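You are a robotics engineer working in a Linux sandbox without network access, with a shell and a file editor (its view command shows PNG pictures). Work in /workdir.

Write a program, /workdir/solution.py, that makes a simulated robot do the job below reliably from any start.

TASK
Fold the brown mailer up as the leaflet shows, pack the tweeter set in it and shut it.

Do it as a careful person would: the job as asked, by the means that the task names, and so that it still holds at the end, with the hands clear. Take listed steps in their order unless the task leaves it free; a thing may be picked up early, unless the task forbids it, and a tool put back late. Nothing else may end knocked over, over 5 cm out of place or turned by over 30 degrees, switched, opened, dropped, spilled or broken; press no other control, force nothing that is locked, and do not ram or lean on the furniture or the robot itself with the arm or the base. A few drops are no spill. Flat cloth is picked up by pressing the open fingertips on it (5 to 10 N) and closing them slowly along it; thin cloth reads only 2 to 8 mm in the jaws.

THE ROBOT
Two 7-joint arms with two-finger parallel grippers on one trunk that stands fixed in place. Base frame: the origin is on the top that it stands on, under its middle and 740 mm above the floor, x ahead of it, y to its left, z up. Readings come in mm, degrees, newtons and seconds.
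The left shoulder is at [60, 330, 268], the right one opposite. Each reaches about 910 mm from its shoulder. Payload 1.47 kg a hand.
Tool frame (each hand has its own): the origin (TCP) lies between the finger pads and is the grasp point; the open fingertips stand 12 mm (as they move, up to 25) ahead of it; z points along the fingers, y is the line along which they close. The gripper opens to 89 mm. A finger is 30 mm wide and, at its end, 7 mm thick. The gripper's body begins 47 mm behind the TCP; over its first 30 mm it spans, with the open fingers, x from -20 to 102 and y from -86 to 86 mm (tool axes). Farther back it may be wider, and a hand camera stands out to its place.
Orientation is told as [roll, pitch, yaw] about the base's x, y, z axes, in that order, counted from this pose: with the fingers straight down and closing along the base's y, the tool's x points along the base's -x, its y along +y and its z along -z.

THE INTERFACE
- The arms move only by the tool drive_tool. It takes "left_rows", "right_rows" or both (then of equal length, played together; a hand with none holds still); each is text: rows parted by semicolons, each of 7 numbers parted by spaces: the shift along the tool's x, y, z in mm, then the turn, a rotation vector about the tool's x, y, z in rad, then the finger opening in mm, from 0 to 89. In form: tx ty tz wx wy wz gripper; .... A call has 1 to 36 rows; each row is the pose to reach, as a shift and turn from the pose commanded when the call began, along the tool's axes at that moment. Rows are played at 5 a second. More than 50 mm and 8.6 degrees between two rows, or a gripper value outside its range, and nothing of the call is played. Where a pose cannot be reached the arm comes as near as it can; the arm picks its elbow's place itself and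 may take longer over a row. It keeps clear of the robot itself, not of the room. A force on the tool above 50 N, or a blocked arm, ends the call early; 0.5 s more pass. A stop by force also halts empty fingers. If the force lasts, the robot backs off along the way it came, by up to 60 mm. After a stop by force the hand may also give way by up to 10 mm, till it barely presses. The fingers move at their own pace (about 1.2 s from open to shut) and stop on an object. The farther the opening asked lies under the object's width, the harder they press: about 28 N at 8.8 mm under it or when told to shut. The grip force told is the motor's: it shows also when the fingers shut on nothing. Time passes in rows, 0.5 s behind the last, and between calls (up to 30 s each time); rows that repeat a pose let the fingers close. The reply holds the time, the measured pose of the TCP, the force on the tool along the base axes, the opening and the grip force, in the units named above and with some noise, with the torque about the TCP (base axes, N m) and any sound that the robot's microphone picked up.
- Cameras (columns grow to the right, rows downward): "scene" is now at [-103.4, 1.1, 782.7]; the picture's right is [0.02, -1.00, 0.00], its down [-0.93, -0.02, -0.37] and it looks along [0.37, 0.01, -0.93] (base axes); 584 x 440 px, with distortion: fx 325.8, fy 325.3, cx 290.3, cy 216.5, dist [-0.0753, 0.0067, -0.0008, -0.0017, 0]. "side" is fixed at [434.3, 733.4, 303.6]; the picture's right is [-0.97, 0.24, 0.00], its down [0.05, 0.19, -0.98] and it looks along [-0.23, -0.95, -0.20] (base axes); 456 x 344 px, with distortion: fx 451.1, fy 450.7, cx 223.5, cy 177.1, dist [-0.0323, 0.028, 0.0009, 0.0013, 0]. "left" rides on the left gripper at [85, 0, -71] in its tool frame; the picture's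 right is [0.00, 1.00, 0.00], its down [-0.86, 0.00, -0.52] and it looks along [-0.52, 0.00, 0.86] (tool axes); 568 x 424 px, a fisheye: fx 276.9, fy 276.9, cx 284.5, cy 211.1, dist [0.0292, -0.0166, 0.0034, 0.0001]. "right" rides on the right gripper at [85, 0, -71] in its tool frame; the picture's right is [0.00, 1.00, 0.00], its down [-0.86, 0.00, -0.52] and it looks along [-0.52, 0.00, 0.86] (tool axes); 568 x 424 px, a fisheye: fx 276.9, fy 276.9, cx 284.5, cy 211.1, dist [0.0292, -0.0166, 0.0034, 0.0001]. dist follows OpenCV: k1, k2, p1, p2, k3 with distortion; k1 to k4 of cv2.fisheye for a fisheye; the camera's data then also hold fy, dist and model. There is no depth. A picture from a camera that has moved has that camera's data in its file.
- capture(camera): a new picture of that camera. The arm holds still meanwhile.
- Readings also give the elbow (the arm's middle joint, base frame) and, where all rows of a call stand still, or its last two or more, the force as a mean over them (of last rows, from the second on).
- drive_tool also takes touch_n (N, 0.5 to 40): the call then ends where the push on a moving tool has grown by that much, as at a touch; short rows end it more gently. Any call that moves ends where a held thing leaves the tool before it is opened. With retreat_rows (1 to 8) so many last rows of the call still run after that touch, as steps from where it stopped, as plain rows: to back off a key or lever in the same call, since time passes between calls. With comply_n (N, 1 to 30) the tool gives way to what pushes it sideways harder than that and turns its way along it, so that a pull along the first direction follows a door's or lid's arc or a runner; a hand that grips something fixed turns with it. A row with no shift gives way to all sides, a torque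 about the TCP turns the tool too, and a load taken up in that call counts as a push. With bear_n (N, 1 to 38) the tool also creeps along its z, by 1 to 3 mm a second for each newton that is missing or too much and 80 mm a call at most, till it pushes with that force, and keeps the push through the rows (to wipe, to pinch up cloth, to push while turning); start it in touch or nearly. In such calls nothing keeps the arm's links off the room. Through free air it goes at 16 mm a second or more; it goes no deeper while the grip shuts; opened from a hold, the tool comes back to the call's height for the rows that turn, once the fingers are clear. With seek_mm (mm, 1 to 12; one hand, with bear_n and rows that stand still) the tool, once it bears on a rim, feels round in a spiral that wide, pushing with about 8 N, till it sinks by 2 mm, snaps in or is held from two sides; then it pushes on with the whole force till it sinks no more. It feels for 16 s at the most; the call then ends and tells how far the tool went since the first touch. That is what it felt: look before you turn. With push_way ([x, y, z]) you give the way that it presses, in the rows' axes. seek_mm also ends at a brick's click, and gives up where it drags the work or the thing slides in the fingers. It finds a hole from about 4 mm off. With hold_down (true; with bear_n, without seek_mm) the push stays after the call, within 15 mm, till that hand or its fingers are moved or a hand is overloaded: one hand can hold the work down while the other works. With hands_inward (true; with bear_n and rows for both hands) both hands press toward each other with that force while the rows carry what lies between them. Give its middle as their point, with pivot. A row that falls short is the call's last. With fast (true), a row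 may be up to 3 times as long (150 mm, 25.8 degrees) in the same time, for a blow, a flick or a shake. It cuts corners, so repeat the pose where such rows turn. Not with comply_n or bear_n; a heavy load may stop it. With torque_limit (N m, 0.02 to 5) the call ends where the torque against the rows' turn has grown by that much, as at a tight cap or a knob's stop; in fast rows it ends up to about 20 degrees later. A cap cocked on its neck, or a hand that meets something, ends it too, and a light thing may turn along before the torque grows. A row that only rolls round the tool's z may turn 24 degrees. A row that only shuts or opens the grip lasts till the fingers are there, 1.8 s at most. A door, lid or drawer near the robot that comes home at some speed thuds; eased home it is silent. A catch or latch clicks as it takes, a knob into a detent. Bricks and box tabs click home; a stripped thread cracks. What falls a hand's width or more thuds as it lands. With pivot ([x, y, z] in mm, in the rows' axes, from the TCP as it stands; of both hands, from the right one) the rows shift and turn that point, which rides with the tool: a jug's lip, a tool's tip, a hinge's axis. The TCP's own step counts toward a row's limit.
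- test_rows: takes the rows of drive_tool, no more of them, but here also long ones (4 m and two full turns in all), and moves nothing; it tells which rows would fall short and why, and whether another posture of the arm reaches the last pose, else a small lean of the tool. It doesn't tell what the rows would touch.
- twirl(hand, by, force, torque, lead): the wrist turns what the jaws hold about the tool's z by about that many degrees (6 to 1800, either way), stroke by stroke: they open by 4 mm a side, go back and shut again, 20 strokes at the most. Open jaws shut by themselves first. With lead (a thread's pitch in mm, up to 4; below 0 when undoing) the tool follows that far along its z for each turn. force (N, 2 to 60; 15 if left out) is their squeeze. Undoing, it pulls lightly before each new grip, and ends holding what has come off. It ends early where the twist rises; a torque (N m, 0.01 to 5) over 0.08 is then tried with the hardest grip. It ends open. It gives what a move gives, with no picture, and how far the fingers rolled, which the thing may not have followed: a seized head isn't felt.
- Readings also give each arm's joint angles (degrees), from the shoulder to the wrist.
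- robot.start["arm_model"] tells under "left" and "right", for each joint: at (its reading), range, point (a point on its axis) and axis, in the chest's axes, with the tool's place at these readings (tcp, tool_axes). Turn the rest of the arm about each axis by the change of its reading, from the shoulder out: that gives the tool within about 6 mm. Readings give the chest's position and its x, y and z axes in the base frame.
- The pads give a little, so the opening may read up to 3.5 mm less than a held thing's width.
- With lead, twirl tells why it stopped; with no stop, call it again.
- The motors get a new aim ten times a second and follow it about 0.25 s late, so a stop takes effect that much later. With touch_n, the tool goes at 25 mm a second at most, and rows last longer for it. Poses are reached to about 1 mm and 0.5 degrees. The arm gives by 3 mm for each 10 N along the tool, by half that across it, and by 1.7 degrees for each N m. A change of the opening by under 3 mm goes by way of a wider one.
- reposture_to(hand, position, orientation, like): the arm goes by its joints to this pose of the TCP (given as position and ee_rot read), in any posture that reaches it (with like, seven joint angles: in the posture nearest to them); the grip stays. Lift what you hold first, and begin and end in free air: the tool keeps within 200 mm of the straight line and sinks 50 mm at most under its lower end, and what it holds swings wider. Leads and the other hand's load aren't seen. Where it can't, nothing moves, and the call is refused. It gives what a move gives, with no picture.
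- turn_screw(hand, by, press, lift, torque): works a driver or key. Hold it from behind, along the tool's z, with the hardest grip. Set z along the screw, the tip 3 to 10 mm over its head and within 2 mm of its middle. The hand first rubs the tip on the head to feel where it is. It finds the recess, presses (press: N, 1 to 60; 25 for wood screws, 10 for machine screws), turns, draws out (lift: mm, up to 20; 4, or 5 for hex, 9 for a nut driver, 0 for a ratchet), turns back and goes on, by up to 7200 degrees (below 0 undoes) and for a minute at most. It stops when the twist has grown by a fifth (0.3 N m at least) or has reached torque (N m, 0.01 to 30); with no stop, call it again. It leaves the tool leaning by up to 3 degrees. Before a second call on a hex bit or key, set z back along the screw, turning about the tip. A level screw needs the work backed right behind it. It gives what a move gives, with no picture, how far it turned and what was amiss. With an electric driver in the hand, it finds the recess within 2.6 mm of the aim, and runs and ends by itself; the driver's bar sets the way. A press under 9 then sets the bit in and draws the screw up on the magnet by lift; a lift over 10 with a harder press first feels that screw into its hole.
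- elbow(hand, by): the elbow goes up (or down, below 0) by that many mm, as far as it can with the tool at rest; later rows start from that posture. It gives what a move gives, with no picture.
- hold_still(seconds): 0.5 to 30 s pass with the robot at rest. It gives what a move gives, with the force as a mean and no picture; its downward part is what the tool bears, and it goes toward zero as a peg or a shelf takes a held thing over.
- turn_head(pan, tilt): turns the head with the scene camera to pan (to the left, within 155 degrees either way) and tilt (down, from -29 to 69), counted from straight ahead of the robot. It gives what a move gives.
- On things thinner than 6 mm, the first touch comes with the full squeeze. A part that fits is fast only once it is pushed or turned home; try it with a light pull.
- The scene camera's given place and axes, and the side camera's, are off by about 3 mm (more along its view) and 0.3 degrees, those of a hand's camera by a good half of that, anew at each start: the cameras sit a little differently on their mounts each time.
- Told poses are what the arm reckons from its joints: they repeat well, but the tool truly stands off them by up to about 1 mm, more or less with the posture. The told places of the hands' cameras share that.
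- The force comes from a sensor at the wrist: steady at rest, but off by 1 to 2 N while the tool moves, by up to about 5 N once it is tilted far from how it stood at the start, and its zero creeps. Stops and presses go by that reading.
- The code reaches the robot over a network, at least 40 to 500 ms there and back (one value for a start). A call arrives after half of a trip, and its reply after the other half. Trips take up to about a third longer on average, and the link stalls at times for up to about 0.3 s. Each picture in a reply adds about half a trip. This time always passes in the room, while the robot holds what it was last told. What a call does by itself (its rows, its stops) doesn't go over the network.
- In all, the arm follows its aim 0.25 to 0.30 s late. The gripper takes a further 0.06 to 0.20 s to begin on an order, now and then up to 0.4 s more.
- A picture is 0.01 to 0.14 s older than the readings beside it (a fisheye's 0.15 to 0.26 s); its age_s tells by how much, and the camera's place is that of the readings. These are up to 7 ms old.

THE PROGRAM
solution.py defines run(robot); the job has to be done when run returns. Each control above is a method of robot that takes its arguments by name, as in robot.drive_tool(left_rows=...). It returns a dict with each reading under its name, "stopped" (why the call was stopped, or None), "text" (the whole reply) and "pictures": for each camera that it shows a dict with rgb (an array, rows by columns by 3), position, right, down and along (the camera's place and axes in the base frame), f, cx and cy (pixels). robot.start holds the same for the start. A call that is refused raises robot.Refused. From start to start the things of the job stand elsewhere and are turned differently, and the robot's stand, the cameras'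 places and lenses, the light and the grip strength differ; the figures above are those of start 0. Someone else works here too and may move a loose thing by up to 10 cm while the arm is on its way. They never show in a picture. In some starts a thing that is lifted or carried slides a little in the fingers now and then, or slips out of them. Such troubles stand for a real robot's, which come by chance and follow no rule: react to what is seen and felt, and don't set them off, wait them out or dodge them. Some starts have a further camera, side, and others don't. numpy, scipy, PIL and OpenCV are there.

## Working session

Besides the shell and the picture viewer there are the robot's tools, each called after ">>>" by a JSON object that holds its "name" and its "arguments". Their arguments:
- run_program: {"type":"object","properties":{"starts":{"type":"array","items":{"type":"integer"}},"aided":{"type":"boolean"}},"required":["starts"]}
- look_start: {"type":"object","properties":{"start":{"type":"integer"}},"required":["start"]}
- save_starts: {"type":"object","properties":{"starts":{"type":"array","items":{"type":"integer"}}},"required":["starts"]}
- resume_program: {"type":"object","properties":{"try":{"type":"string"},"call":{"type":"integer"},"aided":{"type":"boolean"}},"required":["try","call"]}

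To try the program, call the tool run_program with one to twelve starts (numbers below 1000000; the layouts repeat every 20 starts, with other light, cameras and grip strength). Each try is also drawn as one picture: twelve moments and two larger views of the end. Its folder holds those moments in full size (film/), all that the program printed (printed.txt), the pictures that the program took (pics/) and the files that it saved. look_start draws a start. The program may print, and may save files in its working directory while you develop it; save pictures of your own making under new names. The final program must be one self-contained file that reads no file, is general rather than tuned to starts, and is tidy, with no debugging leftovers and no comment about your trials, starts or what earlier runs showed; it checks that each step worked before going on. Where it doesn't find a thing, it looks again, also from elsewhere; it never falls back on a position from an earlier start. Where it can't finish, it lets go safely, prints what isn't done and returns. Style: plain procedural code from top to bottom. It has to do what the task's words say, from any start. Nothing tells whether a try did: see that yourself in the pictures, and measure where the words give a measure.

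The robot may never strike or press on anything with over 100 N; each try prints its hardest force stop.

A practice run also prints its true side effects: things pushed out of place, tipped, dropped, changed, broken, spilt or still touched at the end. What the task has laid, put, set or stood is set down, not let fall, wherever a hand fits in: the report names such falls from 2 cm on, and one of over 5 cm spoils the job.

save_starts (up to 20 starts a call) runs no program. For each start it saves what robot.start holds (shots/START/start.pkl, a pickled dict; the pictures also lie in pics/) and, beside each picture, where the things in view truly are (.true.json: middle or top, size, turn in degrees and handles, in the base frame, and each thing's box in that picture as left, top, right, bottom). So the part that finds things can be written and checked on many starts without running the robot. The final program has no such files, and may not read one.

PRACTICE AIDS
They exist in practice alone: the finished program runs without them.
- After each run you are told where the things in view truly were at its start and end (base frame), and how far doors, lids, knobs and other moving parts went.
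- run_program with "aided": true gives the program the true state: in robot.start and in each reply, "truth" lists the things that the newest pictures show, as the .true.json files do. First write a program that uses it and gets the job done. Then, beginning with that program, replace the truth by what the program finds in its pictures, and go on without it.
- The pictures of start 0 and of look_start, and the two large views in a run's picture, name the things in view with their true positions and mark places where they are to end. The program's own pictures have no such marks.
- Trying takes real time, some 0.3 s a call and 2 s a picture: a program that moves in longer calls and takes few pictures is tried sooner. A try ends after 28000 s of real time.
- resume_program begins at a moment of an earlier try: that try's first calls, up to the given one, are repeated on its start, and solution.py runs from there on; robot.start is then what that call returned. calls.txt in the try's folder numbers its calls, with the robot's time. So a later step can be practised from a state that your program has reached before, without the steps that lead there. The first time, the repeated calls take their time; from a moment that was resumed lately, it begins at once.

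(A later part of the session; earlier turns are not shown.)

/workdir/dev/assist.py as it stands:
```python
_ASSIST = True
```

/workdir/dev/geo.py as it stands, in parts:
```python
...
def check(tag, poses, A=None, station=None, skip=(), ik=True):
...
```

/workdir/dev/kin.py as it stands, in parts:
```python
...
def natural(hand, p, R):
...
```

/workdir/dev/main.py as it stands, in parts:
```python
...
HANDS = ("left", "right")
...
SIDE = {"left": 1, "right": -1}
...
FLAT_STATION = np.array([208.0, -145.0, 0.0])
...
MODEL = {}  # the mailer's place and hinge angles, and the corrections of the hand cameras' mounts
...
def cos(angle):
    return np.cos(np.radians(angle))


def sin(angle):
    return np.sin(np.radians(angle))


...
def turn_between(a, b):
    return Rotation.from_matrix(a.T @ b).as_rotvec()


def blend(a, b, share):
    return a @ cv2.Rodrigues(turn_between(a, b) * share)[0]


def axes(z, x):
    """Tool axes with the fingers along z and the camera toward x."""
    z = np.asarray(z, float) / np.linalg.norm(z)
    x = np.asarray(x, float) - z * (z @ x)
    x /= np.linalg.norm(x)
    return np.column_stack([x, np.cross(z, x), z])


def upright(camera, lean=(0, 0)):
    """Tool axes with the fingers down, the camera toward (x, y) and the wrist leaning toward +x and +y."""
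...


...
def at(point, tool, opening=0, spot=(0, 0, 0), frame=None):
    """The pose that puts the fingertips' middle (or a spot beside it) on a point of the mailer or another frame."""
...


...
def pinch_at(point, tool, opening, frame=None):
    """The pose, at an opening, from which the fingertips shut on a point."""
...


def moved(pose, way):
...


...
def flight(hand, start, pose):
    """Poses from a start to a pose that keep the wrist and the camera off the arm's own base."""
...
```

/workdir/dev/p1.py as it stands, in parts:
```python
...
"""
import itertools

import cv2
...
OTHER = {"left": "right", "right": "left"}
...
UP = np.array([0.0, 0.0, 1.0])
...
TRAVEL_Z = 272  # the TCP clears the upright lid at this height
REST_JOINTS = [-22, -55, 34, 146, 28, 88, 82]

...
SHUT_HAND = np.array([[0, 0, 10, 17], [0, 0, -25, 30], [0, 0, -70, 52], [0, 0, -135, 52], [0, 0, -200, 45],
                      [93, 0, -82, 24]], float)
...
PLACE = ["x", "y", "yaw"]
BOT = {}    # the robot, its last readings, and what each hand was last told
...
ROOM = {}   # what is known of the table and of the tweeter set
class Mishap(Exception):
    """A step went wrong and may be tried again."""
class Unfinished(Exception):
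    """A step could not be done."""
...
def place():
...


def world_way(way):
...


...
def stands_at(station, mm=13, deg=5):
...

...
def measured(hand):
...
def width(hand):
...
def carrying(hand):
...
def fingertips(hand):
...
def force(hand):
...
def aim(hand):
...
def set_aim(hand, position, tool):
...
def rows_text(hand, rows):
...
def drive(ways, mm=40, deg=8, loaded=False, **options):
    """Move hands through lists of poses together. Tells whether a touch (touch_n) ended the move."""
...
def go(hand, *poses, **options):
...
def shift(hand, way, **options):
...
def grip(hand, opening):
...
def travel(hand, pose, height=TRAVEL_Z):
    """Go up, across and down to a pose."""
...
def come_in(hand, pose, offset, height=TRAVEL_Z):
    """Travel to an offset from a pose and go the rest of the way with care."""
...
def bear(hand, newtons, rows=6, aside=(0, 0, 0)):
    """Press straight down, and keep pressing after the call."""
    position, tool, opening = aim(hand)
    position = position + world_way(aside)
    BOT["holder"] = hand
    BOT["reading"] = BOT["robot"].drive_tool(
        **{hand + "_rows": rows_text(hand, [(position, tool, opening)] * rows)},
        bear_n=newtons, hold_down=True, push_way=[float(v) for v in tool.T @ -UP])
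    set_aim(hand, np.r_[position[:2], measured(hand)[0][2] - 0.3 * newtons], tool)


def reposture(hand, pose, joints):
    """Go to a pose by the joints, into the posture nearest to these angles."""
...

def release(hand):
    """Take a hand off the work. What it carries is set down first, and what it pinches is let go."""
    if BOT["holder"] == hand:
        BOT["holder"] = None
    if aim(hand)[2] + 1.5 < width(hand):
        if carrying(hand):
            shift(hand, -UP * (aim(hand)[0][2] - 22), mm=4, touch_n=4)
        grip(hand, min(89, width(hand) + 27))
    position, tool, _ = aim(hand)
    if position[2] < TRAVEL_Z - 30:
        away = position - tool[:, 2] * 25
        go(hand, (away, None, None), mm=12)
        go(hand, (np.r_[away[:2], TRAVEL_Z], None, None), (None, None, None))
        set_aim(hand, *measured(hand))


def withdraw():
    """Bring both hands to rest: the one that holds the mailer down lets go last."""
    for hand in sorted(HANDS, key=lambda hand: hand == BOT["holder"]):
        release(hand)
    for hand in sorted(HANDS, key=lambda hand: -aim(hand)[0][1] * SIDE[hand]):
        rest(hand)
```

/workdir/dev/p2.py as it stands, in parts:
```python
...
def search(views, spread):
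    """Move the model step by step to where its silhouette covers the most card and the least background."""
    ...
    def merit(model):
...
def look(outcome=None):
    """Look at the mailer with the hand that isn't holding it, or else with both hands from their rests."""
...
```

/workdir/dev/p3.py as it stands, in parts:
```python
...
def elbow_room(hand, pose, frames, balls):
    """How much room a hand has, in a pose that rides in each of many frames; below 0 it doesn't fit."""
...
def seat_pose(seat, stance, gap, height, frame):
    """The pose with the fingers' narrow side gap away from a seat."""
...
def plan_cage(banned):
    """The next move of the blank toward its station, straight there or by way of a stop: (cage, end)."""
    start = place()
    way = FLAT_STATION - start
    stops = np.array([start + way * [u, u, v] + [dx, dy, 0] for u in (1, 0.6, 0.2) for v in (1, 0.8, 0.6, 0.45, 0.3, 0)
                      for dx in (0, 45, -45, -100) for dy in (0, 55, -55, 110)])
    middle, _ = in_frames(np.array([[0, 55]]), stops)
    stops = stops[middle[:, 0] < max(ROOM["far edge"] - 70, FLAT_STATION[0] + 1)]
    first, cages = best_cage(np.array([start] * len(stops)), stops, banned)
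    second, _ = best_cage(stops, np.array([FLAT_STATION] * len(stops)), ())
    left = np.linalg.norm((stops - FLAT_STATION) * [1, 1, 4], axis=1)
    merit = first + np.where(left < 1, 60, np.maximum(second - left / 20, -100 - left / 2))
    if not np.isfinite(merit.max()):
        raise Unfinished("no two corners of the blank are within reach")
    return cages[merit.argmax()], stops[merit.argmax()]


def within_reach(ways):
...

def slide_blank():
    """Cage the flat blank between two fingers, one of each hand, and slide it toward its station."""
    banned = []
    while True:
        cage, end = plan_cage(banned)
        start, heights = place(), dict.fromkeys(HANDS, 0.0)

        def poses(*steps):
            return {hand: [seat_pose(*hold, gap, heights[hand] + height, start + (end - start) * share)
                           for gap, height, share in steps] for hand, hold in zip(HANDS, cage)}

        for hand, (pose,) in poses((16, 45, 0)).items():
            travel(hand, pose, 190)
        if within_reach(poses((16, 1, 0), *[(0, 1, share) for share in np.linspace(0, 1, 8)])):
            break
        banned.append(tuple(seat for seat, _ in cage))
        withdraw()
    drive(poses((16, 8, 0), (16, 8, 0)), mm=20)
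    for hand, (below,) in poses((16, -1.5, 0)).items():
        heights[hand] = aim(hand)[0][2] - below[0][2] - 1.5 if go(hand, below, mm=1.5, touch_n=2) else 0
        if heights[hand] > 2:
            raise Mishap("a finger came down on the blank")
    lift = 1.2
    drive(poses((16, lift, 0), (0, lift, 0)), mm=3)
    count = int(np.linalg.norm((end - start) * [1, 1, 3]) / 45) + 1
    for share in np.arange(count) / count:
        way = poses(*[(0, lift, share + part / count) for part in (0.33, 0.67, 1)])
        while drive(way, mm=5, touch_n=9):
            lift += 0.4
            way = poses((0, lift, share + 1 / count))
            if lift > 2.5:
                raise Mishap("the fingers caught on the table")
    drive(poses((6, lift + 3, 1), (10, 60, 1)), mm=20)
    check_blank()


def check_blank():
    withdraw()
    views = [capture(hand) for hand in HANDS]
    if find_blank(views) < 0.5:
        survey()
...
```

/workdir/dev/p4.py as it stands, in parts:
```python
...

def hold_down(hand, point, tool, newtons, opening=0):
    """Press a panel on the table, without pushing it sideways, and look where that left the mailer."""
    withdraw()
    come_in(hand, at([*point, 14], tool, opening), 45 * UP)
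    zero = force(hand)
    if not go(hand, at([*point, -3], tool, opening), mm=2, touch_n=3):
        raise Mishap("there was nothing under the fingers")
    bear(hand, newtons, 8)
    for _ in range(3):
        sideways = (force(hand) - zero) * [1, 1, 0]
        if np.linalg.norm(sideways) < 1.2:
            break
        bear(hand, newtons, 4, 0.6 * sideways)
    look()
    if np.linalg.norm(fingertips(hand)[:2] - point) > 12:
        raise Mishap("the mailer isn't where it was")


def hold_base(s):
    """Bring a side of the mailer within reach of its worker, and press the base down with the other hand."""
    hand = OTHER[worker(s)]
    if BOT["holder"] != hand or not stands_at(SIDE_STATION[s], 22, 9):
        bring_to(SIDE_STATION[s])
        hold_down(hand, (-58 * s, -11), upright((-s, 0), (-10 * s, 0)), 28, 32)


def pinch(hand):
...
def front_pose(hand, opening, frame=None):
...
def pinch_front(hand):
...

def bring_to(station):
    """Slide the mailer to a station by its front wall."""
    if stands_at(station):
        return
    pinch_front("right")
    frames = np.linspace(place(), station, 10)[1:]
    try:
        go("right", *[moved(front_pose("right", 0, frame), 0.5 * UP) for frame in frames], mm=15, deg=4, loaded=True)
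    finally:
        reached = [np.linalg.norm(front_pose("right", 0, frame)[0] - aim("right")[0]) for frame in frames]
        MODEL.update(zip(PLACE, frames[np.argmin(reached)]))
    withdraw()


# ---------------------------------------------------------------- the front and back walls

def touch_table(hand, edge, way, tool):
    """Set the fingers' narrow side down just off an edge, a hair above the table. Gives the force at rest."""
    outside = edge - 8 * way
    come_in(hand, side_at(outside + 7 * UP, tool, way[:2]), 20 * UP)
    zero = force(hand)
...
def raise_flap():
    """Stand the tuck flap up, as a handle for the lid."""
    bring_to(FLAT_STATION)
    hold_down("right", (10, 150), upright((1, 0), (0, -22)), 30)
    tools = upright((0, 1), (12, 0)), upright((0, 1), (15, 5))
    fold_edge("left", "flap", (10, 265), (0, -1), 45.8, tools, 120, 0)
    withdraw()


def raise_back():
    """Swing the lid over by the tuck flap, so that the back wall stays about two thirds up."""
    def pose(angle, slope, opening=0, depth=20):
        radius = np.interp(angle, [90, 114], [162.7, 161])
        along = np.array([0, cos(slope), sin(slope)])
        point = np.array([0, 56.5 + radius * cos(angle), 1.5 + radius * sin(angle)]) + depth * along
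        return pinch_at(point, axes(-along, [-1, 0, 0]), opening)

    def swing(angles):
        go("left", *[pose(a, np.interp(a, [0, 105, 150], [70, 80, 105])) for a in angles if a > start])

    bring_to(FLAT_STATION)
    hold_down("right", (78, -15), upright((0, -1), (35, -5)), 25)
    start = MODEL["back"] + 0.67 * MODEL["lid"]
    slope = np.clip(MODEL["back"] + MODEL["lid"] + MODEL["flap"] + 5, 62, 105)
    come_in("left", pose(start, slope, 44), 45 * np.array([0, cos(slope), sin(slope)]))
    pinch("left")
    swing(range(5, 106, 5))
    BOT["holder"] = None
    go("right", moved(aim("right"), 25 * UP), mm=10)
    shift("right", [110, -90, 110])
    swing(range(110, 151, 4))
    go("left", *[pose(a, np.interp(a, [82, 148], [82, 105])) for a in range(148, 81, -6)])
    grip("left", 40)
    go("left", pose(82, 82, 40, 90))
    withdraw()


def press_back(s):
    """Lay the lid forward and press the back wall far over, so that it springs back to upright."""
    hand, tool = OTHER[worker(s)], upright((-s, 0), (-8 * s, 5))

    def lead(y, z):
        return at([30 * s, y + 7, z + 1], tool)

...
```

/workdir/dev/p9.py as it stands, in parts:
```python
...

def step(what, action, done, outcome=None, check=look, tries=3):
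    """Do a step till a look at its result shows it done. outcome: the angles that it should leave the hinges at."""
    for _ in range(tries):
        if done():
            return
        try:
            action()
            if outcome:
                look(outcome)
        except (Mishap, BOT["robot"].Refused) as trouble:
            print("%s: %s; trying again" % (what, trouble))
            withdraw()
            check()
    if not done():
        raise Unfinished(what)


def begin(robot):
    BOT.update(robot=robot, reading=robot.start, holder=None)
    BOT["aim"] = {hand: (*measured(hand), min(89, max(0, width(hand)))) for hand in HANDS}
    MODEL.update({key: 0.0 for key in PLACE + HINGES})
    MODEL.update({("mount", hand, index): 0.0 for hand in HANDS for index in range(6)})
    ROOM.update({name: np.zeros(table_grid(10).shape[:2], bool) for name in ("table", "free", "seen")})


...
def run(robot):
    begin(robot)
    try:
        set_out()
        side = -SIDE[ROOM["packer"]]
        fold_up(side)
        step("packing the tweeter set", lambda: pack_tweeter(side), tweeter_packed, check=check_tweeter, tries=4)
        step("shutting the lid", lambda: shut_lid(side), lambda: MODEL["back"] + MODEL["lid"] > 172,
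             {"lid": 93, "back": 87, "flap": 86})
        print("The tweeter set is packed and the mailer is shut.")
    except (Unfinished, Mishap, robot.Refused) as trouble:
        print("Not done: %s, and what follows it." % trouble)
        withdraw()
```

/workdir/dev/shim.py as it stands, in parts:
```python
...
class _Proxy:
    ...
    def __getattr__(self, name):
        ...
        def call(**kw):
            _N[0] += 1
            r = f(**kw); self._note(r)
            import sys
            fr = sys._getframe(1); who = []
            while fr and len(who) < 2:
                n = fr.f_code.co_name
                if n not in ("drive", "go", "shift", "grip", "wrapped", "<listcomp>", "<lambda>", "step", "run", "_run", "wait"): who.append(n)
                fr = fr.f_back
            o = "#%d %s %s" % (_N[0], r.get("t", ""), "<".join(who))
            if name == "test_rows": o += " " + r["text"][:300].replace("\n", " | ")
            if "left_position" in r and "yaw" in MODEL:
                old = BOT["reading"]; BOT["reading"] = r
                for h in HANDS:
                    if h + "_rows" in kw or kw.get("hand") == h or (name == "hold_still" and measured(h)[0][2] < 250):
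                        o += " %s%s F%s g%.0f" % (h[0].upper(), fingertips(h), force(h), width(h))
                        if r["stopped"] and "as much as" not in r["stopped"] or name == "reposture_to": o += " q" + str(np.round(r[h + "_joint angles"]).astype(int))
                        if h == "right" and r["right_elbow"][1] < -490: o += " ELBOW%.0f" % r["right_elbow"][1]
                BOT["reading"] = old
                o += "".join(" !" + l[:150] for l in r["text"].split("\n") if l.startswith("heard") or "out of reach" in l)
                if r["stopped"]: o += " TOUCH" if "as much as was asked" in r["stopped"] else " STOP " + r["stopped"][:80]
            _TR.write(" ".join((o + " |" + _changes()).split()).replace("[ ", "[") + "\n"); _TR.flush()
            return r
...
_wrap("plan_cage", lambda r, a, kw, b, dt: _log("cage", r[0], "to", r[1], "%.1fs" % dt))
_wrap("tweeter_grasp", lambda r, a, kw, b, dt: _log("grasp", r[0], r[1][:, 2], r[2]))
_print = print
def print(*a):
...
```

```bash
cd /workdir && for r in $(grep -l "holder off" runs/*/log.txt | cut -d/ -f2); do echo $r; dev/lg2 $r | grep -A8 -B2 "holder off"; done; dev/tr 056_start3 248 248 600
```

```text
018_start7
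 arc 114 L [-19.7 28.4 180.9] F=[-0.1 0.5 -0.3] 
(36.6, 'flange')
 holder off L [-19.5 28.6 180.9] F=[-0.2 0.5 -0.1] 
 !! off left [-0.3 40.3 15.1] [] []
 arc 130 L [-19. -12.7 159.2] F=[-0.1 0.5 0. ] 
 !! off left [-1. 37.6 19.4] [] []
 arc 148 L [-19.7 -50.6 124.7] F=[0.2 0.2 0. ] 
 !! off left [-1.1 42.9 4.3] [] []
 back L [-19.6 122.9 186.3] F=[-0.1 0.2 -0.3] 
 !! off left [-0.9 43. 4.1] [] []
 !! off left [-1.6 49.3 2.8] [] []
019_start7
 arc 114 L [-20.9 185. 126.2] F=[-0.2 -0.7 -3.5] 
(185.1, 'body2')
 holder off L [-20.2 185.4 126.7] F=[-0.4 0.4 -0.4] M=221,-157,2 BW=16 LID=2 TF=44
 !! off left [ -8.8 248. -18. ] [] ["left hand out of reach, approached as far as the arm can: row 1 (row 1: the arm would meet the robot's body; short by 12.0 mm and 1.0
 arc 130 L [-20.2 185.4 126.7] F=[-0.2 0.1 -0.2] 
 !! off left [-10.1 285.6 21.2] [] ["left hand out of reach, approached as far as the arm can: row 1 (row 1: the arm would meet the robot's body; short by 12.0 mm and 1.0
 arc 148 L [-20.2 185.4 126.7] F=[-0.2 0.1 -0.5] 
 !! off left [ -7.7 233.9 -55.4] [] ["left hand out of reach, approached as far as the arm can: row 8 (row 8: the arm would meet the robot's body; short by 19.0 mm and 2.
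 back L [-19.5 306. 129.8] F=[ 1.8 -0.4 -0.1] M=256,-41,8 BW=12 lo=5 LID=-1 TF=32
 !! off left [ -7.8 233.7 -56.2] [] []
 !! off left [ -7.9 226.2 -122.9] [] ["left hand out of reach, approached as far as the arm can: row 1 (row 1: the arm would meet the robot's body; short by 32.0 mm and 0
021_start7
 arc 108 L [-19.8 15.3 179.4] F=[ 1.1 2.1 -0.6] BW=100 rw=-2 TF=-13
(117.6, 'flange')
 holder off L [-19.8 15.3 180.6] F=[-0.3 0.8 2.6] M=220,-148,2 BW=98
 !! off left [-0.3 9.7 6.6] [] []
 arc 130 L [-20.2 -41.8 150.7] F=[-0.4 -0.1 2.7] M=219,-138,2 BW=123 TF=-28
 !! off left [0.1 9.1 7.3] [] []
 arc 148 L [-19.8 -77.5 112.8] F=[-0.1 0.7 2.5] M=220,-137,2 BW=137 rbe=-2 LID=13 TF=-42
 !! off left [ 0. 11.3 5.1] [] []
 back L [-19.6 4.9 175.5] F=[0.4 0.5 1.6] M=220,-140,2 BW=106 LID=4 TF=-16
 !! off left [-0.8 9.4 8. ] [] []
 again L [-20.6 -80.2 108.6] F=[-1. 1.1 2.5] M=220,-137,1 BW=138 LID=14 TF=-44
025_start7
 arc 105 L [ -0.4 19.2 177.7] F=[-0.1 3. -3.2] BW=100 rw=-4 TF=-26
(105.1, 'body')
 holder off L [ 0.2 17.8 180.8] F=[-0.6 0.7 2.8] M=220,-160,1 BW=94 LID=7 rw=0 TF=-21
 arc 130 L [ 0. -48.8 147.7] F=[-0.8 0.1 2.6] M=220,-146,1 BW=123 TF=-38
 arc 154 L [ -0.2 -92.9 92.9] F=[0. 0.9 2.7] M=220,-144,2 BW=138 rbe=-4 LID=22 TF=-54
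 back L [ 0.4 -0.7 171.9] F=[0.6 0.4 1.4] M=220,-145,2 BW=105 rbe=-1 LID=9 TF=-30
 again L [ -0.3 -92.7 92.9] F=[-0.7 1.1 2.7] M=220,-143,2 BW=138 rbe=-4 LID=22 TF=-55
 back L [ 0.6 -0.6 172. ] F=[0. 0.8 0.7] M=220,-144,2 BW=105 rbe=-1 LID=9 TF=-30
 again L [ -0.5 -92.5 93.1] F=[-0.6 1.3 2.4] BW=138 rbe=-3 LID=22 TF=-54
 back L [ -0. 82.7 180.6] F=[-0.1 0.2 -0.5] BW=76 rbe=-1 LID=8 TF=-2
 off L [ 0.3 92. 251.8] F=[-0.1 0.1 -0.2] R [168.5 -74.7 116.8] F=[-0. -0.5 -0.7] 
035_start7
 arc 105 L [ -0.3 18.8 177. ] F=[ 0. 3.4 -5.1] BW=100 rw=-4 TF=-26
(104.3, 'body')
 holder off L [ 0. 18.5 179.9] F=[-0.7 0.6 2.3] M=220,-159,1 BW=95 TF=-22
 arc 130 L [ 0. -48.8 147.8] F=[0. 0. 2.8] M=220,-146,2 BW=123 TF=-37
 arc 150 L [ -0. -88. 103.6] F=[-0.4 1. 2.5] M=220,-144,2 BW=138 rbe=-3 LID=16 TF=-49
 !! off right [-0.7 -0.3 47.9] ['right hand out of reach, approached as far as the arm can: row 8 (row 8: the arm would meet the other arm; short by 15.0 mm and 0.0 degre
#248 544.1 swing<raise_back L[1.5 -9.1 173.1] F[1. -0. 1.6] g3 q[176 -38 -91 116 -43 64 -77] !left hand out of reach, approached as far as the arm can: row 6 (row 6: the arm would meet the other arm; short by 15.0 mm and 3.0 degrees) STOP stopped in row 7 (left hand): the arm was blocked; the commanded pose is now the | M=210,-159,0 BW=107 TF=-29
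```

```bash
cd /workdir && ls runs/056_start3 | grep -v -E "view_|fit_|state_"; grep -l -i "drag" runs/*/log.txt runs/*/printed.txt 2>/dev/null | head; ls runs | tr '\n' ' '
```

```text
calls.txt
film
film.png
log.txt
pics
printed.txt
solution.py
trace.txt
runs/011_start16/log.txt
runs/012_start4/log.txt
runs/013_start4/log.txt
002_start3 003_start4 004_start17 005_start17 006_start4 007_start4 008_start17 009_start17 010_start17 011_start16 012_start4 013_start4 014_start7 015_start7 016_start7 017_start7 018_start7 019_start7 020_start7 021_start7 022_start7 023_start7 024_start7 025_start7 026_start7 027_start7 028_start7 029_start7 030_start7 031_start7 032_start7 033_start7 034_start7 035_start7 036_start7 037_start7 038_start7 039_start7 040_start7 041_start7 042_start7 043_start7 044_start7 045_start7 046_start7 047_start7 048_start7 049_start7 050_start7 051_start7 052_start0 052_start15 052_start19 052_start3 053_start3 054_start0 055_start3 056_start3 
```

```bash
cd /workdir && for r in 011_start16 012_start4 013_start4; do echo $r; dev/lg2 $r | grep -i -B1 "drag" | head -14; done; grep -n -i -B12 -A3 "drag" runs/013_start4/solution.py | tail -40
```

```text
011_start16
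 stopped: stopped in row 8 (right hand): the force on the tool changed
 drag [0, -120] 0 n=5 R [137.8 161. 2.7] F=[-3. 0.1 4.8] M=87,104,-94
--
 stopped: stopped in row 8 (right hand): the force on the tool changed
 drag [0, 0] 25 n=5 R [ -1.6 166.1 3. ] F=[-1.2 0.3 4.7] M=87,102,-94
--
 stopped: stopped in row 8 (right hand): the force on the tool changed
 drag [0, 0] 25 n=12 R [ -5.1 166. 1.6] F=[-1.7 -0.3 10.8] M=88,101,-93
--
 stopped: stopped in row 8 (right hand): the force on the tool changed
 drag [40, -40] 25 n=5 R [ 36.6 126. 3.2] F=[-2.3 -1.6 4.9] M=103,85,-92
--
 stopped: stopped in row 8 (right hand): the force on the tool changed
 drag [0, 0] 15 n=5 R [-1.5 0.1 3.1] F=[ 0.6 -0.3 7.2] 
012_start4
 pressed L [124.8 -0.3 4.9] F=[1.6 1.5 5.1] R [-60. -0.4 5.4] F=[-0.1 -0.3 2.9] M=279,-168,80
 drag [-30, 60] 0 n=4 L [180. 40.6 5. ] F=[0.6 0.5 2. ] R [-6.5 39.8 5.5] F=[-1.3 -1.2 3.4] M=268,-128,83
--
 pressed L [124.9 -0.3 5. ] F=[1.4 1.6 5.1] R [-89.5 -0.1 5.5] F=[-0.7 1. 3.4] 
 drag [0, 0] -25 n=4 L [113.4 -53.3 4.9] F=[0.6 1.4 4.2] R [-81.6 37.3 5.5] F=[-1. -1. 2.7] M=274,-126,73
--
 pressed L [119.6 79.7 5.1] F=[0.8 1.3 3.8] R [-118.8 -79.9 5.4] F=[-0.7 1.2 3.8] M=275,-126,73
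 drag [0, 0] -25 n=4 L [142.7 22. 5. ] F=[-0.7 1.9 4.1] R [-141.5 -22.4 5.7] F=[-0.2 -1.5 2.8] M=278,-124,57
--
 pressed L [120.2 79.2 4.9] F=[1.2 3.7 8.9] R [-119.9 -80.6 5.3] F=[-1.4 1.4 8.5] 
 drag [0, 0] 25 n=8 L [ 74.8 122.3 5. ] F=[ 2.2 -0.7 6.3] R [ -75.5 -123.7 5.3] F=[-3.7 1.7 10.4] M=281,-130,77
--
 pressed L [120.2 80. 4.9] F=[0.8 0.7 2.9] R [-120.3 -80.7 5.7] F=[-0.6 1.4 2.9] 
 drag [0, 0] 25 n=2 L [ 74.8 123.5 5.3] F=[0.5 0. 0.9] R [ -75.2 -123.5 4.4] F=[-1.6 0.1 2.8] M=289,-128,87 FW=-2
013_start4
 pressed R [ 0.7 -0.4 3.4] F=[-1.8 -0.2 5.6] M=279,-168,80
 drag [0, 40] 0 n=6 g=40 R [39.6 6.7 3.6] F=[-2.8 0.1 6.7] M=281,-154,80
--
 pressed R [ 0.6 -0.4 3.4] F=[-1.9 1.8 6.7] 
 drag [-30, 0] 0 n=6 g=0 R [-5.2 29.5 3.4] F=[-1.1 -1.5 5.4] M=270,-152,80
--
 pressed R [ 0.8 -0.7 3. ] F=[-2.2 3.6 14.7] M=271,-151,80
 drag [0, -30] 0 n=15 g=0 R [-25.3 -8. 3.1] F=[ 4.4 4.8 16.6] M=276,-165,80
--
 stopped: stopped in row 15 (right hand): the force on the tool passed
 drag [0, 30] 0 n=15 g=89 R [17.2 1.9 3.4] F=[-0.7 0.5 1.8] M=276,-155,80
--
 pressed L [119.3 79.4 3. ] F=[2.1 1.3 6.1] R [-120. -80.3 3.6] F=[-0.9 2. 6.4] M=277,-156,80
 drag [0, 0] -25 n=6 g=20 L [142.3 21.6 3.1] F=[-1.1 2.9 6.6] R [-142.2 -24.5 3.8] F=[-0.4 -2.6 6.2] M=275,-158,63
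1-import sys; sys.path.insert(0,'/workdir/dev')
2-from lib import *
3-from lib import print
4:def drag2(pl,pr,shift,turn,n,g,lean=(0,0),hands=HANDS):
5-    true_frame()
6-    P={'left':W([*pl,3]),'right':W([*pr,3])}
7-    R=vert(0,lean)
8-    drive({h:[tipat(P[h]+[0,0,60],R,g),tipat(P[h]+[0,0,12+g/2*abs(np.sin(np.radians(lean[1])))],R,g)] for h in hands})
9-    for h in hands: drive({h:[(None,None,None)]*4}); sync(h)
10-    for h in hands: go(h,*tipat(P[h]+[0,0,-5],R,g),touch_n=2,mm=2)
11-    drive({h:[(None,None,None)]*8 for h in hands},bear_n=n); rep('pressed',hands)
12-    c=S['M'][0]; p0={h:S['cmd'][h][0].copy() for h in hands}; t0={h:p0[h]+R[:,2]*tip(g) for h in hands}
13-    ways={h:[tipat(c+np.r_[shift,0]*u+rot('z',turn*u)@(t0[h]-c),R,g) for u in np.linspace(0,1,21)[1:]] for h in hands}
14:    drive(ways,bear_n=n); rep('drag %s %s n=%g g=%g'%(shift,turn,n,g),hands)
15-    print('   expected',c[:2]+shift,S['M'] and np.degrees(np.arctan2(S['M'][1][1,0],S['M'][1][0,0]))+turn)
16-    drive({h:[(S['cmd'][h][0]+[0,0,60],None,None)] for h in hands})
17-    for h in hands: sync(h)
18-def run(robot):
19-    begin(robot); true_frame(); go_home()
20:    drag2([0,0],[0,0],[0,40],0,6,40,hands=['right'])
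21:    drag2([0,0],[0,0],[-30,0],0,6,0,hands=['right'])
22:    drag2([0,0],[0,0],[0,-30],0,15,0,hands=['right'])
23:    drag2([0,0],[0,0],[0,30],0,15,89,hands=['right'])
24:    drag2([120,80],[-120,-80],[0,0],-25,6,20)
25:    drag2([120,80],[-120,-80],[0,0],-25,15,0)
```

```bash
cd /workdir && cat > dev/arm.py <<'E'
import sys; sys.path.insert(0,'/workdir/dev')
import numpy as np, kin
from scipy.spatial.transform import Rotation as Rot
import main as M
np.set_printoptions(suppress=True,precision=0,linewidth=200)
def track(hand,q,poses,start):
    now=start
    for p in poses:
        n=int(max(np.linalg.norm(p[0]-now[0])/15,np.degrees(np.linalg.norm(M.turn_between(now[1],p[1])))/4))+1
        for u in np.arange(1,n+1)/n:
            q,e=kin.ik(hand,now[0]+(p[0]-now[0])*u,M.blend(now[1],p[1],u),q,pull=0,iters=8)
        now=p
    return q,e
def balls(hand,q):
    p,R,pts,axs,fr=kin.fk(hand,q); B=[];N=[]
    def seg(a,b,r,name):
        for u in np.linspace(0,1,6): B.append([*(a+(b-a)*u),r]);N.append(name)
    seg(pts[0]-[0,0,200],pts[0],60,'base'); seg(pts[1],pts[2],58,'upper'); seg(pts[3],pts[3]+fr[3]@[-77.5,0,100],52,'elbow'); seg(pts[3]+fr[3]@[-77.5,0,100],pts[4],48,'fore'); seg(pts[5],pts[6],52,'wrist')
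    for x,y,z,r in M.SHUT_HAND: B.append([*(p+R@[x,y,z]),r]);N.append('cam' if x else 'hand')
    return np.array(B),N
def gap(ql,qr):
    (A,na),(B,nb)=balls('left',ql),balls('right',qr)
    d=np.linalg.norm(A[:,None,:3]-B[None,:,:3],axis=2)-A[:,3:]-B[:,3]
    i,j=np.unravel_index(d.argmin(),d.shape); return '%.0f %s-%s'%(d.min(),na[i],nb[j])
def elbow(hand,q): return kin.fk(hand,q)[2][3]
def trav(hand,q,now,pose,h=272):
    top=(np.r_[now[0][:2],max(h,now[0][2])],now[1],0)
    return track(hand,q,[top,*M.flight(hand,top,(np.r_[pose[0][:2],max(h,pose[0][2])],*pose[1:])),pose],now)[0]
def rest(hand,y=290,x=300):
    pose=(np.array([x,y*M.SIDE[hand],280.]),M.upright((0,M.SIDE[hand])),89)
    return kin.ik(hand,*pose[:2],M.REST_JOINTS,pull=0)[0],pose
def station(s): M.MODEL.update(zip(M.PLACE,s)); M.MODEL.update({k:0. for k in M.HINGES})
E
cat > dev/t7.py <<'E'
from arm import *
from main import *
station(FLAT_STATION)
for h in HANDS: print(rest(h,235,290)[0],rest(h)[0],elbow(h,rest(h)[0]))
def pose(angle,slope,cam,depth=20):
    radius=np.interp(angle,[90,114],[162.7,161]); along=np.array([0,cos(slope),sin(slope)])
    return pinch_at(np.array([0,56.5+radius*cos(angle),1.5+radius*sin(angle)])+depth*along,axes(-along,[cam,0,0]),0)
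for y,x in((235,290),(290,300)):
 for cam in (-1,1):
  for away in ([110,-90,110],[110,-250,130],[180,-280,130]):
    qr,pr=rest('right',y,x); ql,pl=rest('left',y,x)
    hold=at([78,-15,3],upright((0,-1),(35,-5)))
    qr=trav('right',qr,pr,hold); now=pose(0,68,cam); ql=trav('left',ql,pl,now); o='%d cam %d %s L%s'%(y,cam,away,ql)
    for a in (50,105,114,130,150):
        p=pose(a,np.interp(a,[0,105,150],[70,80,105]),cam); ql,e=track('left',ql,[p],now); now=p
        o+=' | %d %s'%(a,gap(ql,qr))
        if a==105: qr,_=track('right',qr,[moved(hold,away)],hold)
    print(o,ql,qr,elbow('right',qr))
E
cd dev && python3 t7.py
```

```text
Traceback (most recent call last):
  File "/workdir/dev/t7.py", line 4, in <module>
    for h in HANDS: print(rest(h,235,290)[0],rest(h)[0],elbow(h,rest(h)[0]))
                          ~~~~^^^^^^^^^^^
TypeError: rest() takes 1 positional argument but 3 were given
```

```bash
cd /workdir/dev && sed -i 's/^def rest(hand,y=290/def home(hand,y=290/' arm.py && sed -i 's/rest(/home(/g' t7.py && python3 t7.py
```

```text
[-24. -57.  30. 145.  25.  89.  83.] [-28. -54.  25. 146.  20.  86.  76.] [-116.  212.  477.]
[-24. -57.  30. 145.  25.  89.  83.] [-28. -54.  25. 146.  20.  86.  76.] [-116. -212.  477.]
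235 cam -1 [110, -90, 110] L[  92.  -22.  -45.  180.   11.   -1. -144.] | 50 177 hand-hand | 105 98 hand-wrist | 114 111 cam-base | 130 58 cam-base | 150 6 cam-base [  78.   41.   -2.   73.   -2.   80. -103.] [-37.  20.  47. 117.  -3.  83. 106.] [ 189. -378.  532.]
235 cam -1 [110, -250, 130] L[  92.  -22.  -45.  180.   11.   -1. -144.] | 50 177 hand-hand | 105 98 hand-wrist | 114 111 cam-base | 130 58 cam-base | 150 6 cam-base [  78.   41.   -2.   73.   -2.   80. -103.] [-49.  17.  40. 113. -10.  89.  89.] [ 167. -400.  537.]
235 cam -1 [180, -280, 130] L[  92.  -22.  -45.  180.   11.   -1. -144.] | 50 177 hand-hand | 105 98 hand-wrist | 114 111 cam-base | 130 58 cam-base | 150 6 cam-base [  78.   41.   -2.   73.   -2.   80. -103.] [-42.  32.  36.  93. -16.  97.  91.] [ 222. -434.  495.]
235 cam 1 [110, -90, 110] L[ 20. -21.  47. 172.  87.  23. -15.] | 50 177 hand-hand | 105 58 cam-wrist | 114 126 hand-base | 130 80 wrist-upper | 150 26 wrist-upper [-72. -53. 128.  72.  32.  87.  58.] [-37.  20.  47. 117.  -3.  83. 106.] [ 189. -378.  532.]
235 cam 1 [110, -250, 130] L[ 20. -21.  47. 172.  87.  23. -15.] | 50 177 hand-hand | 105 58 cam-wrist | 114 126 hand-base | 130 84 wrist-upper | 150 33 wrist-upper [-72. -53. 128.  72.  32.  87.  58.] [-49.  17.  40. 113. -10.  89.  89.] [ 167. -400.  537.]
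235 cam 1 [180, -280, 130] L[ 20. -21.  47. 172.  87.  23. -15.] | 50 177 hand-hand | 105 58 cam-wrist | 114 126 hand-base | 130 82 wrist-upper | 150 30 wrist-upper [-72. -53. 128.  72.  32.  87.  58.] [-42.  32.  36.  93. -16.  97.  91.] [ 222. -434.  495.]
290 cam -1 [110, -90, 110] L[  92.  -22.  -45.  180.   10.   -1. -143.] | 50 177 hand-hand | 105 97 hand-wrist | 114 111 cam-base | 130 58 cam-base | 150 6 cam-base [  79.   41.   -3.   73.   -1.   80. -103.] [-35.  19.  46. 117.  -2.  83. 105.] [ 188. -375.  533.]
290 cam -1 [110, -250, 130] L[  92.  -22.  -45.  180.   10.   -1. -143.] | 50 177 hand-hand | 105 97 hand-wrist | 114 111 cam-base | 130 58 cam-base | 150 6 cam-base [  79.   41.   -3.   73.   -1.   80. -103.] [-47.  17.  38. 113. -10.  89.  88.] [ 168. -398.  537.]
290 cam -1 [180, -280, 130] L[  92.  -22.  -45.  180.   10.   -1. -143.] | 50 177 hand-hand | 105 97 hand-wrist | 114 111 cam-base | 130 58 cam-base | 150 6 cam-base [  79.   41.   -3.   73.   -1.   80. -103.] [-41.  31.  35.  93. -16.  97.  90.] [ 223. -431.  496.]
290 cam 1 [110, -90, 110] L[ 20. -21.  47. 172.  87.  23. -15.] | 50 177 hand-hand | 105 57 cam-wrist | 114 126 hand-base | 130 80 wrist-upper | 150 25 wrist-upper [-72. -53. 128.  72.  33.  87.  58.] [-35.  19.  46. 117.  -2.  83. 105.] [ 188. -375.  533.]
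290 cam 1 [110, -250, 130] L[ 20. -21.  47. 172.  87.  23. -15.] | 50 177 hand-hand | 105 57 cam-wrist | 114 126 hand-base | 130 84 wrist-upper | 150 32 wrist-upper [-72. -53. 128.  72.  33.  87.  58.] [-47.  17.  38. 113. -10.  89.  88.] [ 168. -398.  537.]
290 cam 1 [180, -280, 130] L[ 20. -21.  47. 172.  87.  23. -15.] | 50 177 hand-hand | 105 57 cam-wrist | 114 126 hand-base | 130 81 wrist-upper | 150 29 wrist-upper [-72. -53. 128.  72.  33.  87.  58.] [-41.  31.  35.  93. -16.  97.  90.] [ 223. -431.  496.]
```

```bash
cd /workdir/dev && cat > t7.py <<'E'
from arm import *
from main import *
station(FLAT_STATION)
def pose(angle,slope,cam,lean,x0,depth=20):
    radius=np.interp(angle,[90,114],[162.7,161]); along=np.array([0,cos(slope),sin(slope)])
    return pinch_at(np.array([x0,56.5+radius*cos(angle),1.5+radius*sin(angle)])+depth*along,axes(-along*cos(lean)-[sin(lean),0,0],[cam,0,0]),0)
for nat in (0,1):
 for cam,lean,x0 in ((-1,0,0),(-1,18,0),(1,0,0),(1,12,-30),(1,18,-40)):
    away=[150,-200,130]
    qr,pr=home('right'); ql,pl=home('left')
    hold=at([65,-15,3],upright((0,-1),(38,-5)))
    qr=trav('right',qr,pr,hold); now=pose(0,68,cam,lean,x0); ql=trav('left',ql,pl,now)
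    if nat: ql=kin.natural('left',*now[:2])[0]
    o='nat%d cam %d lean %d L%s'%(nat,cam,lean,ql)
    for a in (50,80,105,114,130,150):
        p=pose(a,np.interp(a,[0,105,150],[70,80,105]),cam,lean,x0); ql,e=track('left',ql,[p],now); now=p
        o+=' | %d %s'%(a,gap(ql,qr))
        if a==105: qr,_=track('right',qr,[moved(hold,away)],hold)
    print(o,ql,elbow('left',ql),elbow('right',qr))
print(elbow('left',[176,-38,-91,116,-43,64,-77]),gap([176,-38,-91,116,-43,64,-77],[-37,20,47,117,-3,83,106]))
E
python3 t7.py
```

```text
nat0 cam -1 lean 0 L[  92.  -22.  -45.  180.   10.   -1. -143.] | 50 173 hand-hand | 80 136 hand-hand | 105 97 hand-wrist | 114 111 cam-base | 130 58 cam-base | 150 6 cam-base [  79.   41.   -3.   73.   -2.   80. -103.] [108. 102. 453.] [ 202. -404.  519.]
nat0 cam -1 lean 18 L[  90.  -13.  -49.  166.   41.   29. -174.] | 50 170 hand-hand | 80 119 hand-wrist | 105 71 hand-wrist | 114 129 cam-base | 130 74 cam-base | 150 28 cam-base [  81.   49.  -20.   62.   25.   92. -117.] [117.  81. 421.] [ 202. -404.  519.]
nat0 cam 1 lean 0 L[ 20. -21.  47. 172.  87.  23. -15.] | 50 173 hand-hand | 80 120 cam-wrist | 105 58 cam-wrist | 114 126 hand-base | 130 81 wrist-upper | 150 28 wrist-upper [-72. -53. 128.  72.  33.  87.  58.] [ 22.  76. 419.] [ 202. -404.  519.]
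nat0 cam 1 lean 12 L[ 17. -20.  41. 171.  74.  37. -11.] | 50 173 cam-wrist | 80 114 cam-wrist | 105 56 cam-wrist | 114 119 hand-base | 130 78 hand-base | 150 44 hand-base [ 47.  52.  46.  70. -24.  87.  92.] [204. 119. 420.] [ 202. -404.  519.]
nat0 cam 1 lean 18 L[ 14. -16.  38. 169.  68.  41. -11.] | 50 167 cam-hand | 80 109 cam-wrist | 105 53 cam-wrist | 114 119 hand-base | 130 77 hand-base | 150 44 hand-base [ 48.  52.  42.  69. -16.  87.  88.] [204. 118. 420.] [ 202. -404.  519.]
nat1 cam -1 lean 0 L[ 55. -15.  11. 172.  80.  12. 168.] | 50 173 hand-hand | 80 136 hand-hand | 105 97 hand-wrist | 114 126 hand-base | 130 78 wrist-upper | 150 11 wrist-upper [-67. -93.  67.  68.  90. 121. 174.] [-10.  41. 274.] [ 202. -404.  519.]
nat1 cam -1 lean 18 L[ 32.  -8.  12. 164.  56.  37. 171.] | 50 170 hand-hand | 80 119 hand-wrist | 105 71 hand-wrist | 114 145 hand-base | 130 108 hand-base | 150 72 wrist-upper [-78. -83.  81.  58.  91. 124. 174.] [ 50.  36. 312.] [ 202. -404.  519.]
nat1 cam 1 lean 0 L[ 69. -15.  -4. 173.  76.   8. -10.] | 50 173 hand-hand | 80 120 cam-wrist | 105 58 cam-wrist | 114 126 hand-base | 130 81 wrist-upper | 150 37 hand-upper [ 58.  45.  29.  72. -22.  83.  88.] [164. 113. 444.] [ 202. -404.  519.]
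nat1 cam 1 lean 12 L[ 59. -16.  -3. 172.  61.  25.  -3.] | 50 173 cam-wrist | 80 114 cam-wrist | 105 56 cam-wrist | 114 119 hand-base | 130 78 hand-base | 150 44 hand-base [63. 44. 18. 71. -4. 84. 81.] [154. 108. 443.] [ 202. -404.  519.]
nat1 cam 1 lean 18 L[ 54. -14.  -3. 170.  58.  32.  -5.] | 50 167 cam-hand | 80 109 cam-wrist | 105 53 cam-wrist | 114 119 hand-base | 130 77 hand-base | 150 44 hand-base [64. 45. 15. 70.  4. 85. 78.] [155. 106. 439.] [ 202. -404.  519.]
[244. 290. 498.] 110 cam-base
```

```bash
cd /workdir && cat > dev/ed.py <<'E'
import re
def sub(f, old, new, count=1):
    p='/workdir/dev/'+f; s=open(p).read()
    assert s.count(old)>=1, ('missing', old[:60])
    assert count!=1 or s.count(old)==1, ('several', old[:60])
    open(p,'w').write(s.replace(old,new))
def fn(f, name, new):
    p='/workdir/dev/'+f; s=open(p).read()
    m=re.search(r'^def %s\(.*?(?=^\S|\Z)'%name, s[:]+'', re.S|re.M)
    start=s.index('def %s('%name) if s.startswith('def %s('%name) else s.index('\ndef %s('%name)+1
    rest=s[start:]; m=re.search(r'\n\n\n(?=\S)',rest); end=start+(m.start()+1 if m else len(rest))
    open(p,'w').write(s[:start]+new.strip('\n')+'\n'+s[end:])
E
cat > /tmp/e.py <<'E'
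import sys; sys.path.insert(0,'/workdir/dev')
from ed import *
sub('p1.py','REST_JOINTS = [-22, -55, 34, 146, 28, 88, 82]','REST_JOINTS = [-30, -55, 28, 146, 22, 87, 77]')
fn('p1.py','bear','''
def bear(hand, newtons, aside=(0, 0, 0)):
    """Press straight down, and keep pressing after the call."""
    position, tool, opening = aim(hand)
    position = position + world_way(aside)
    BOT["holder"] = hand
    BOT["reading"] = BOT["robot"].drive_tool(
        **{hand + "_rows": rows_text(hand, [(position, tool, opening)] * 5)},
        bear_n=newtons, hold_down=True, push_way=[float(v) for v in tool.T @ -UP])
    if BOT["reading"]["stopped"]:
        set_aim(hand, *measured(hand))
    else:
        set_aim(hand, np.r_[position[:2], measured(hand)[0][2] - 0.3 * newtons], tool)
''')
fn('p1.py','rest','''
def rest_pose(hand):
    """A hand's place beside the work, from where its camera sees it."""
    return np.array([300.0, 290 * SIDE[hand], 280]), upright((0, SIDE[hand])), 89


def rest(hand):
    """Take a hand to its rest, with the elbow turned inward."""
    pose = rest_pose(hand)
    if np.linalg.norm(aim(hand)[0] - pose[0]) > 5:
        try:
            travel(hand, pose)
        except Mishap:
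            reposture(hand, pose, REST_JOINTS)
    if abs(BOT["reading"][hand + "_joint angles"][2] - REST_JOINTS[2]) > 16:
        reposture(hand, pose, REST_JOINTS)
''')
fn('p1.py','release','''
def release(hand):
    """Take a hand off the work. What it carries is set down first, and what it pinches is let go."""
    if aim(hand)[2] + 1.5 < width(hand):
        if carrying(hand):
            shift(hand, -UP * (aim(hand)[0][2] - 22), mm=4, touch_n=4)
        grip(hand, min(89, width(hand) + 27))
    elif BOT["holder"] == hand:
        shift(hand, 14 * UP, mm=5)
    if BOT["holder"] == hand:
        BOT["holder"] = None
    position, tool, _ = aim(hand)
    if position[2] < TRAVEL_Z - 30:
        away = position - tool[:, 2] * 25
        go(hand, (away, None, None), mm=12)
        go(hand, (np.r_[away[:2], TRAVEL_Z], None, None), (None, None, None))
        set_aim(hand, *measured(hand))
''')
fn('p1.py','withdraw','''
def freest_first():
    """The hands, beginning with the one whose rest lies farther from the other hand."""
    return sorted(HANDS, key=lambda hand: -np.linalg.norm(rest_pose(hand)[0] - aim(OTHER[hand])[0]))


def withdraw():
    """Bring both hands to rest: the one that holds the mailer down lets go last."""
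    for hand in sorted(HANDS, key=lambda hand: hand == BOT["holder"]):
        release(hand)
    for hand in freest_first():
        rest(hand)
''')
sub('p3.py','for hand in sorted(HANDS, key=lambda hand: -aim(hand)[0][1] * SIDE[hand]):','for hand in freest_first():')
fn('p3.py','slide_blank','''
def slide_blank():
    """Cage the flat blank between two fingers, one of each hand, and slide it toward its station."""
    def poses(*steps):
        return {hand: [seat_pose(*hold, gap, floor[hand] + height, start + (end - start) * share)
                       for gap, height, share in steps] for hand, hold in zip(HANDS, cage)}

    def feel_table(gap, share):
        for hand, (below,) in poses((gap, -2.5, share)).items():
            if go(hand, below, mm=1.5, touch_n=2):
                floor[hand] += aim(hand)[0][2] - below[0][2] - 2.5
            if floor[hand] > 1.8:
                raise Mishap("a finger got onto the blank")
            go(hand, *poses((gap, 0.6, share))[hand])

    cage, end = plan_cage(ROOM["tried cages"])
    ROOM["tried cages"].append(tuple(seat for seat, _ in cage))
    start, floor = place(), dict.fromkeys(HANDS, 0.0)
    for hand, (pose,) in poses((16, 45, 0)).items():
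        travel(hand, pose, 190)
    if not within_reach(poses((16, 1, 0), *[(0, 1, share) for share in np.linspace(0, 1, 8)])):
        raise Mishap("the hands can't follow the blank that way")
    drive(poses((16, 8, 0), (16, 8, 0)), mm=20)
    feel_table(16, 0)
    ROOM["tried cages"].clear()
    drive(poses((1.5, 0.6, 0)), mm=3)
    count = int(np.linalg.norm((end - start) * [1, 1, 3]) / 75) + 1
    for share in np.arange(count) / count:
        if share:
            feel_table(1.5, share)
        lift, way = 0.6, poses(*[(1.5, 0.6, share + part / count) for part in (0.25, 0.5, 0.75, 1)])
        while drive(way, mm=5, touch_n=8):
            lift += 0.4
            if lift > 2:
                raise Mishap("the fingers caught on the table")
            here = min(np.linspace(share, share + 1 / count, 20),
                       key=lambda u: sum(np.linalg.norm(pose[0] - aim(hand)[0]) for hand, (pose,) in poses((1.5, 0, u)).items()))
            way = poses(*[(1.5, lift, u) for u in np.linspace(here, share + 1 / count, 4)])
    drive(poses((7, 4, 1), (10, 60, 1)), mm=20)
    check_blank()
''')
sub('p3.py','''    if not np.isfinite(merit.max()):
        raise Unfinished("no two corners of the blank are within reach")
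''','''    if not np.isfinite(merit.max()):
        if banned:
            return plan_cage([])
        raise Unfinished("no two corners of the blank are within reach")
''')
sub('p9.py','''for name in ("table", "free", "seen")})''','''for name in ("table", "free", "seen")})
    ROOM["tried cages"] = []''')
fn('p4.py','hold_down','''
def hold_down(hand, point, tool, newtons, opening=0):
    """Press a panel on the table, without pushing it sideways, and look where that left the mailer."""
    withdraw()
    come_in(hand, at([*point, 14], tool, opening), 45 * UP)
    zero = force(hand)
    if not go(hand, at([*point, -3], tool, opening), mm=2, touch_n=3):
        raise Mishap("there was nothing under the fingers")
    for share in (0.35, 0.7, 1, 1, 1, 1):
        x, y, z = force(hand) - zero
        if z > 0.85 * newtons and np.hypot(x, y) < 1.5:
            break
        bear(hand, share * newtons, (0.5 * x, 0.5 * y, 0))
    look()
    if np.linalg.norm(fingertips(hand)[:2] - point) > 12 or (force(hand) - zero)[2] < 0.6 * newtons:
        raise Mishap("the hold on the mailer failed")
''')
fn('p4.py','bring_to','''
def bring_to(station):
    """Slide the mailer to a station by its front wall, with the hand that can follow it farthest."""
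    def steps_in_reach(hand):
        return np.argmin([*elbow_room(hand, front_pose(hand, 0, (0, 0, 0)), frames, SHUT_HAND) > 0, False])

    for _ in range(3):
        if stands_at(station):
            return
        frames = np.linspace(place(), station, 10)
        hand = max(("right", "left"), key=steps_in_reach)
        frames = frames[:max(2, steps_in_reach(hand))]
        pinch_front(hand)
        try:
            go(hand, *[moved(front_pose(hand, 0, frame), 0.5 * UP) for frame in frames], mm=15, deg=4, loaded=True)
        finally:
            MODEL.update(zip(PLACE, min(frames, key=lambda frame: np.linalg.norm(
                front_pose(hand, 0, frame)[0] - aim(hand)[0]))))
        withdraw()
''')
sub('p4.py','hold_down("right", (10, 150), upright((1, 0), (0, -22)), 30)','hold_down("right", (10, 150), upright((1, 0), (14, -22)), 30)')
fn('p4.py','raise_back','''
def raise_back():
    """Swing the lid over by the tuck flap, so that the back wall stays about two thirds up."""
    def pose(angle, slope, opening=0, depth=20):
        radius = np.interp(angle, [90, 114], [162.7, 161])
        along = np.array([0, cos(slope), sin(slope)])
        point = np.array([-35, 56.5 + radius * cos(angle), 1.5 + radius * sin(angle)]) + depth * along
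        return pinch_at(point, axes(-along - [0.25, 0, 0], [1, 0, 0]), opening)

    def swing(angles):
        go("left", *[pose(a, np.interp(a, [0, 105, 150], [70, 80, 105])) for a in angles if a > start])

    bring_to(FLAT_STATION)
    x = np.clip(ROOM["far edge"] - 18 - MODEL["x"], 45, 78)
    hold_down("right", (x, -15), upright((0, -1), (58 - 0.3 * x, -5)), 25)
    start = MODEL["back"] + 0.67 * MODEL["lid"]
    slope = np.clip(MODEL["back"] + MODEL["lid"] + MODEL["flap"] + 5, 62, 105)
    come_in("left", pose(start, slope, 44), 45 * np.array([0, cos(slope), sin(slope)]))
    pinch("left")
    try:
        swing(range(5, 106, 5))
        BOT["holder"] = None
        shift("right", 25 * UP, mm=10)
        go("right", *[moved(aim("right"), way) for way in ((110, -90, 110), (150, -200, 130))])
        swing(range(110, 151, 4))
    finally:
        _, y, z = fingertips("left")
        top = np.degrees(np.arctan2(z - 21, y - 56.5))
        if top > 82:
            go("left", *[pose(a, np.interp(a, [82, 148], [82, 105])) for a in (*np.arange(top, 82, -6), 82)])
    grip("left", 40)
    go("left", pose(82, 82, 40, 90))
    withdraw()
''')
sub('p9.py','''        print("Not done: %s, and what follows it." % trouble)
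        withdraw()''','''        print("Not done: %s, and what follows it." % trouble)
        with contextlib.suppress(Mishap, robot.Refused):
            withdraw()''')
sub('p1.py','import itertools\n','import contextlib\nimport itertools\n')
fn('p9.py','step','''
def step(what, action, done, outcome=None, check=look, tries=3):
    """Do a step till a look at its result shows it done. outcome: the angles that it should leave the hinges at."""
    for _ in range(tries):
        if done():
            return
        try:
            action()
            if outcome:
                look(outcome)
        except (Mishap, BOT["robot"].Refused) as trouble:
            print("%s: %s; trying again" % (what, trouble))
            for _ in range(3):
                with contextlib.suppress(Mishap, BOT["robot"].Refused):
                    withdraw()
                    check(*[outcome] if outcome else [])
                    break
    if not done():
        raise Unfinished(what)
''')
sub('shim.py','''or name == "reposture_to": o +=''','''or name == "reposture_to" or who[0] in ("come_in", "swing"): o +=''')
sub('shim.py','''r[1][:, 2], r[2]''','''r[1][:, 2], "cam", r[1][:, 0], r[2]''')
E
python3 /tmp/e.py && dev/rs 056_start3 4 dev/assist.py
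```

```text
call 169  File "solution.py", line 1013
    return np.argmin([*elbow_room(hand, front_pose(hand, 0, (0, 0, 0)), frames, SHUT_HAND) > 0, False])
                                                                                           ^
SyntaxError: invalid syntax
```

```bash
cd /workdir && sed -i 's/np.argmin(\[\*elbow_room(hand, front_pose(hand, 0, (0, 0, 0)), frames, SHUT_HAND) > 0, False\])/np.argmin(np.append(elbow_room(hand, front_pose(hand, 0, (0, 0, 0)), frames, SHUT_HAND), 0) > 0)/' dev/p4.py && dev/rs 056_start3 4 dev/assist.py; sed -n '168,171p' runs/056_start3/calls.txt | cut -c1-150
```

```text
call 169
168 382.7 s capture
169 387.7 s drive_tool
170 390.4 s drive_tool
171 392.4 s drive_tool
```

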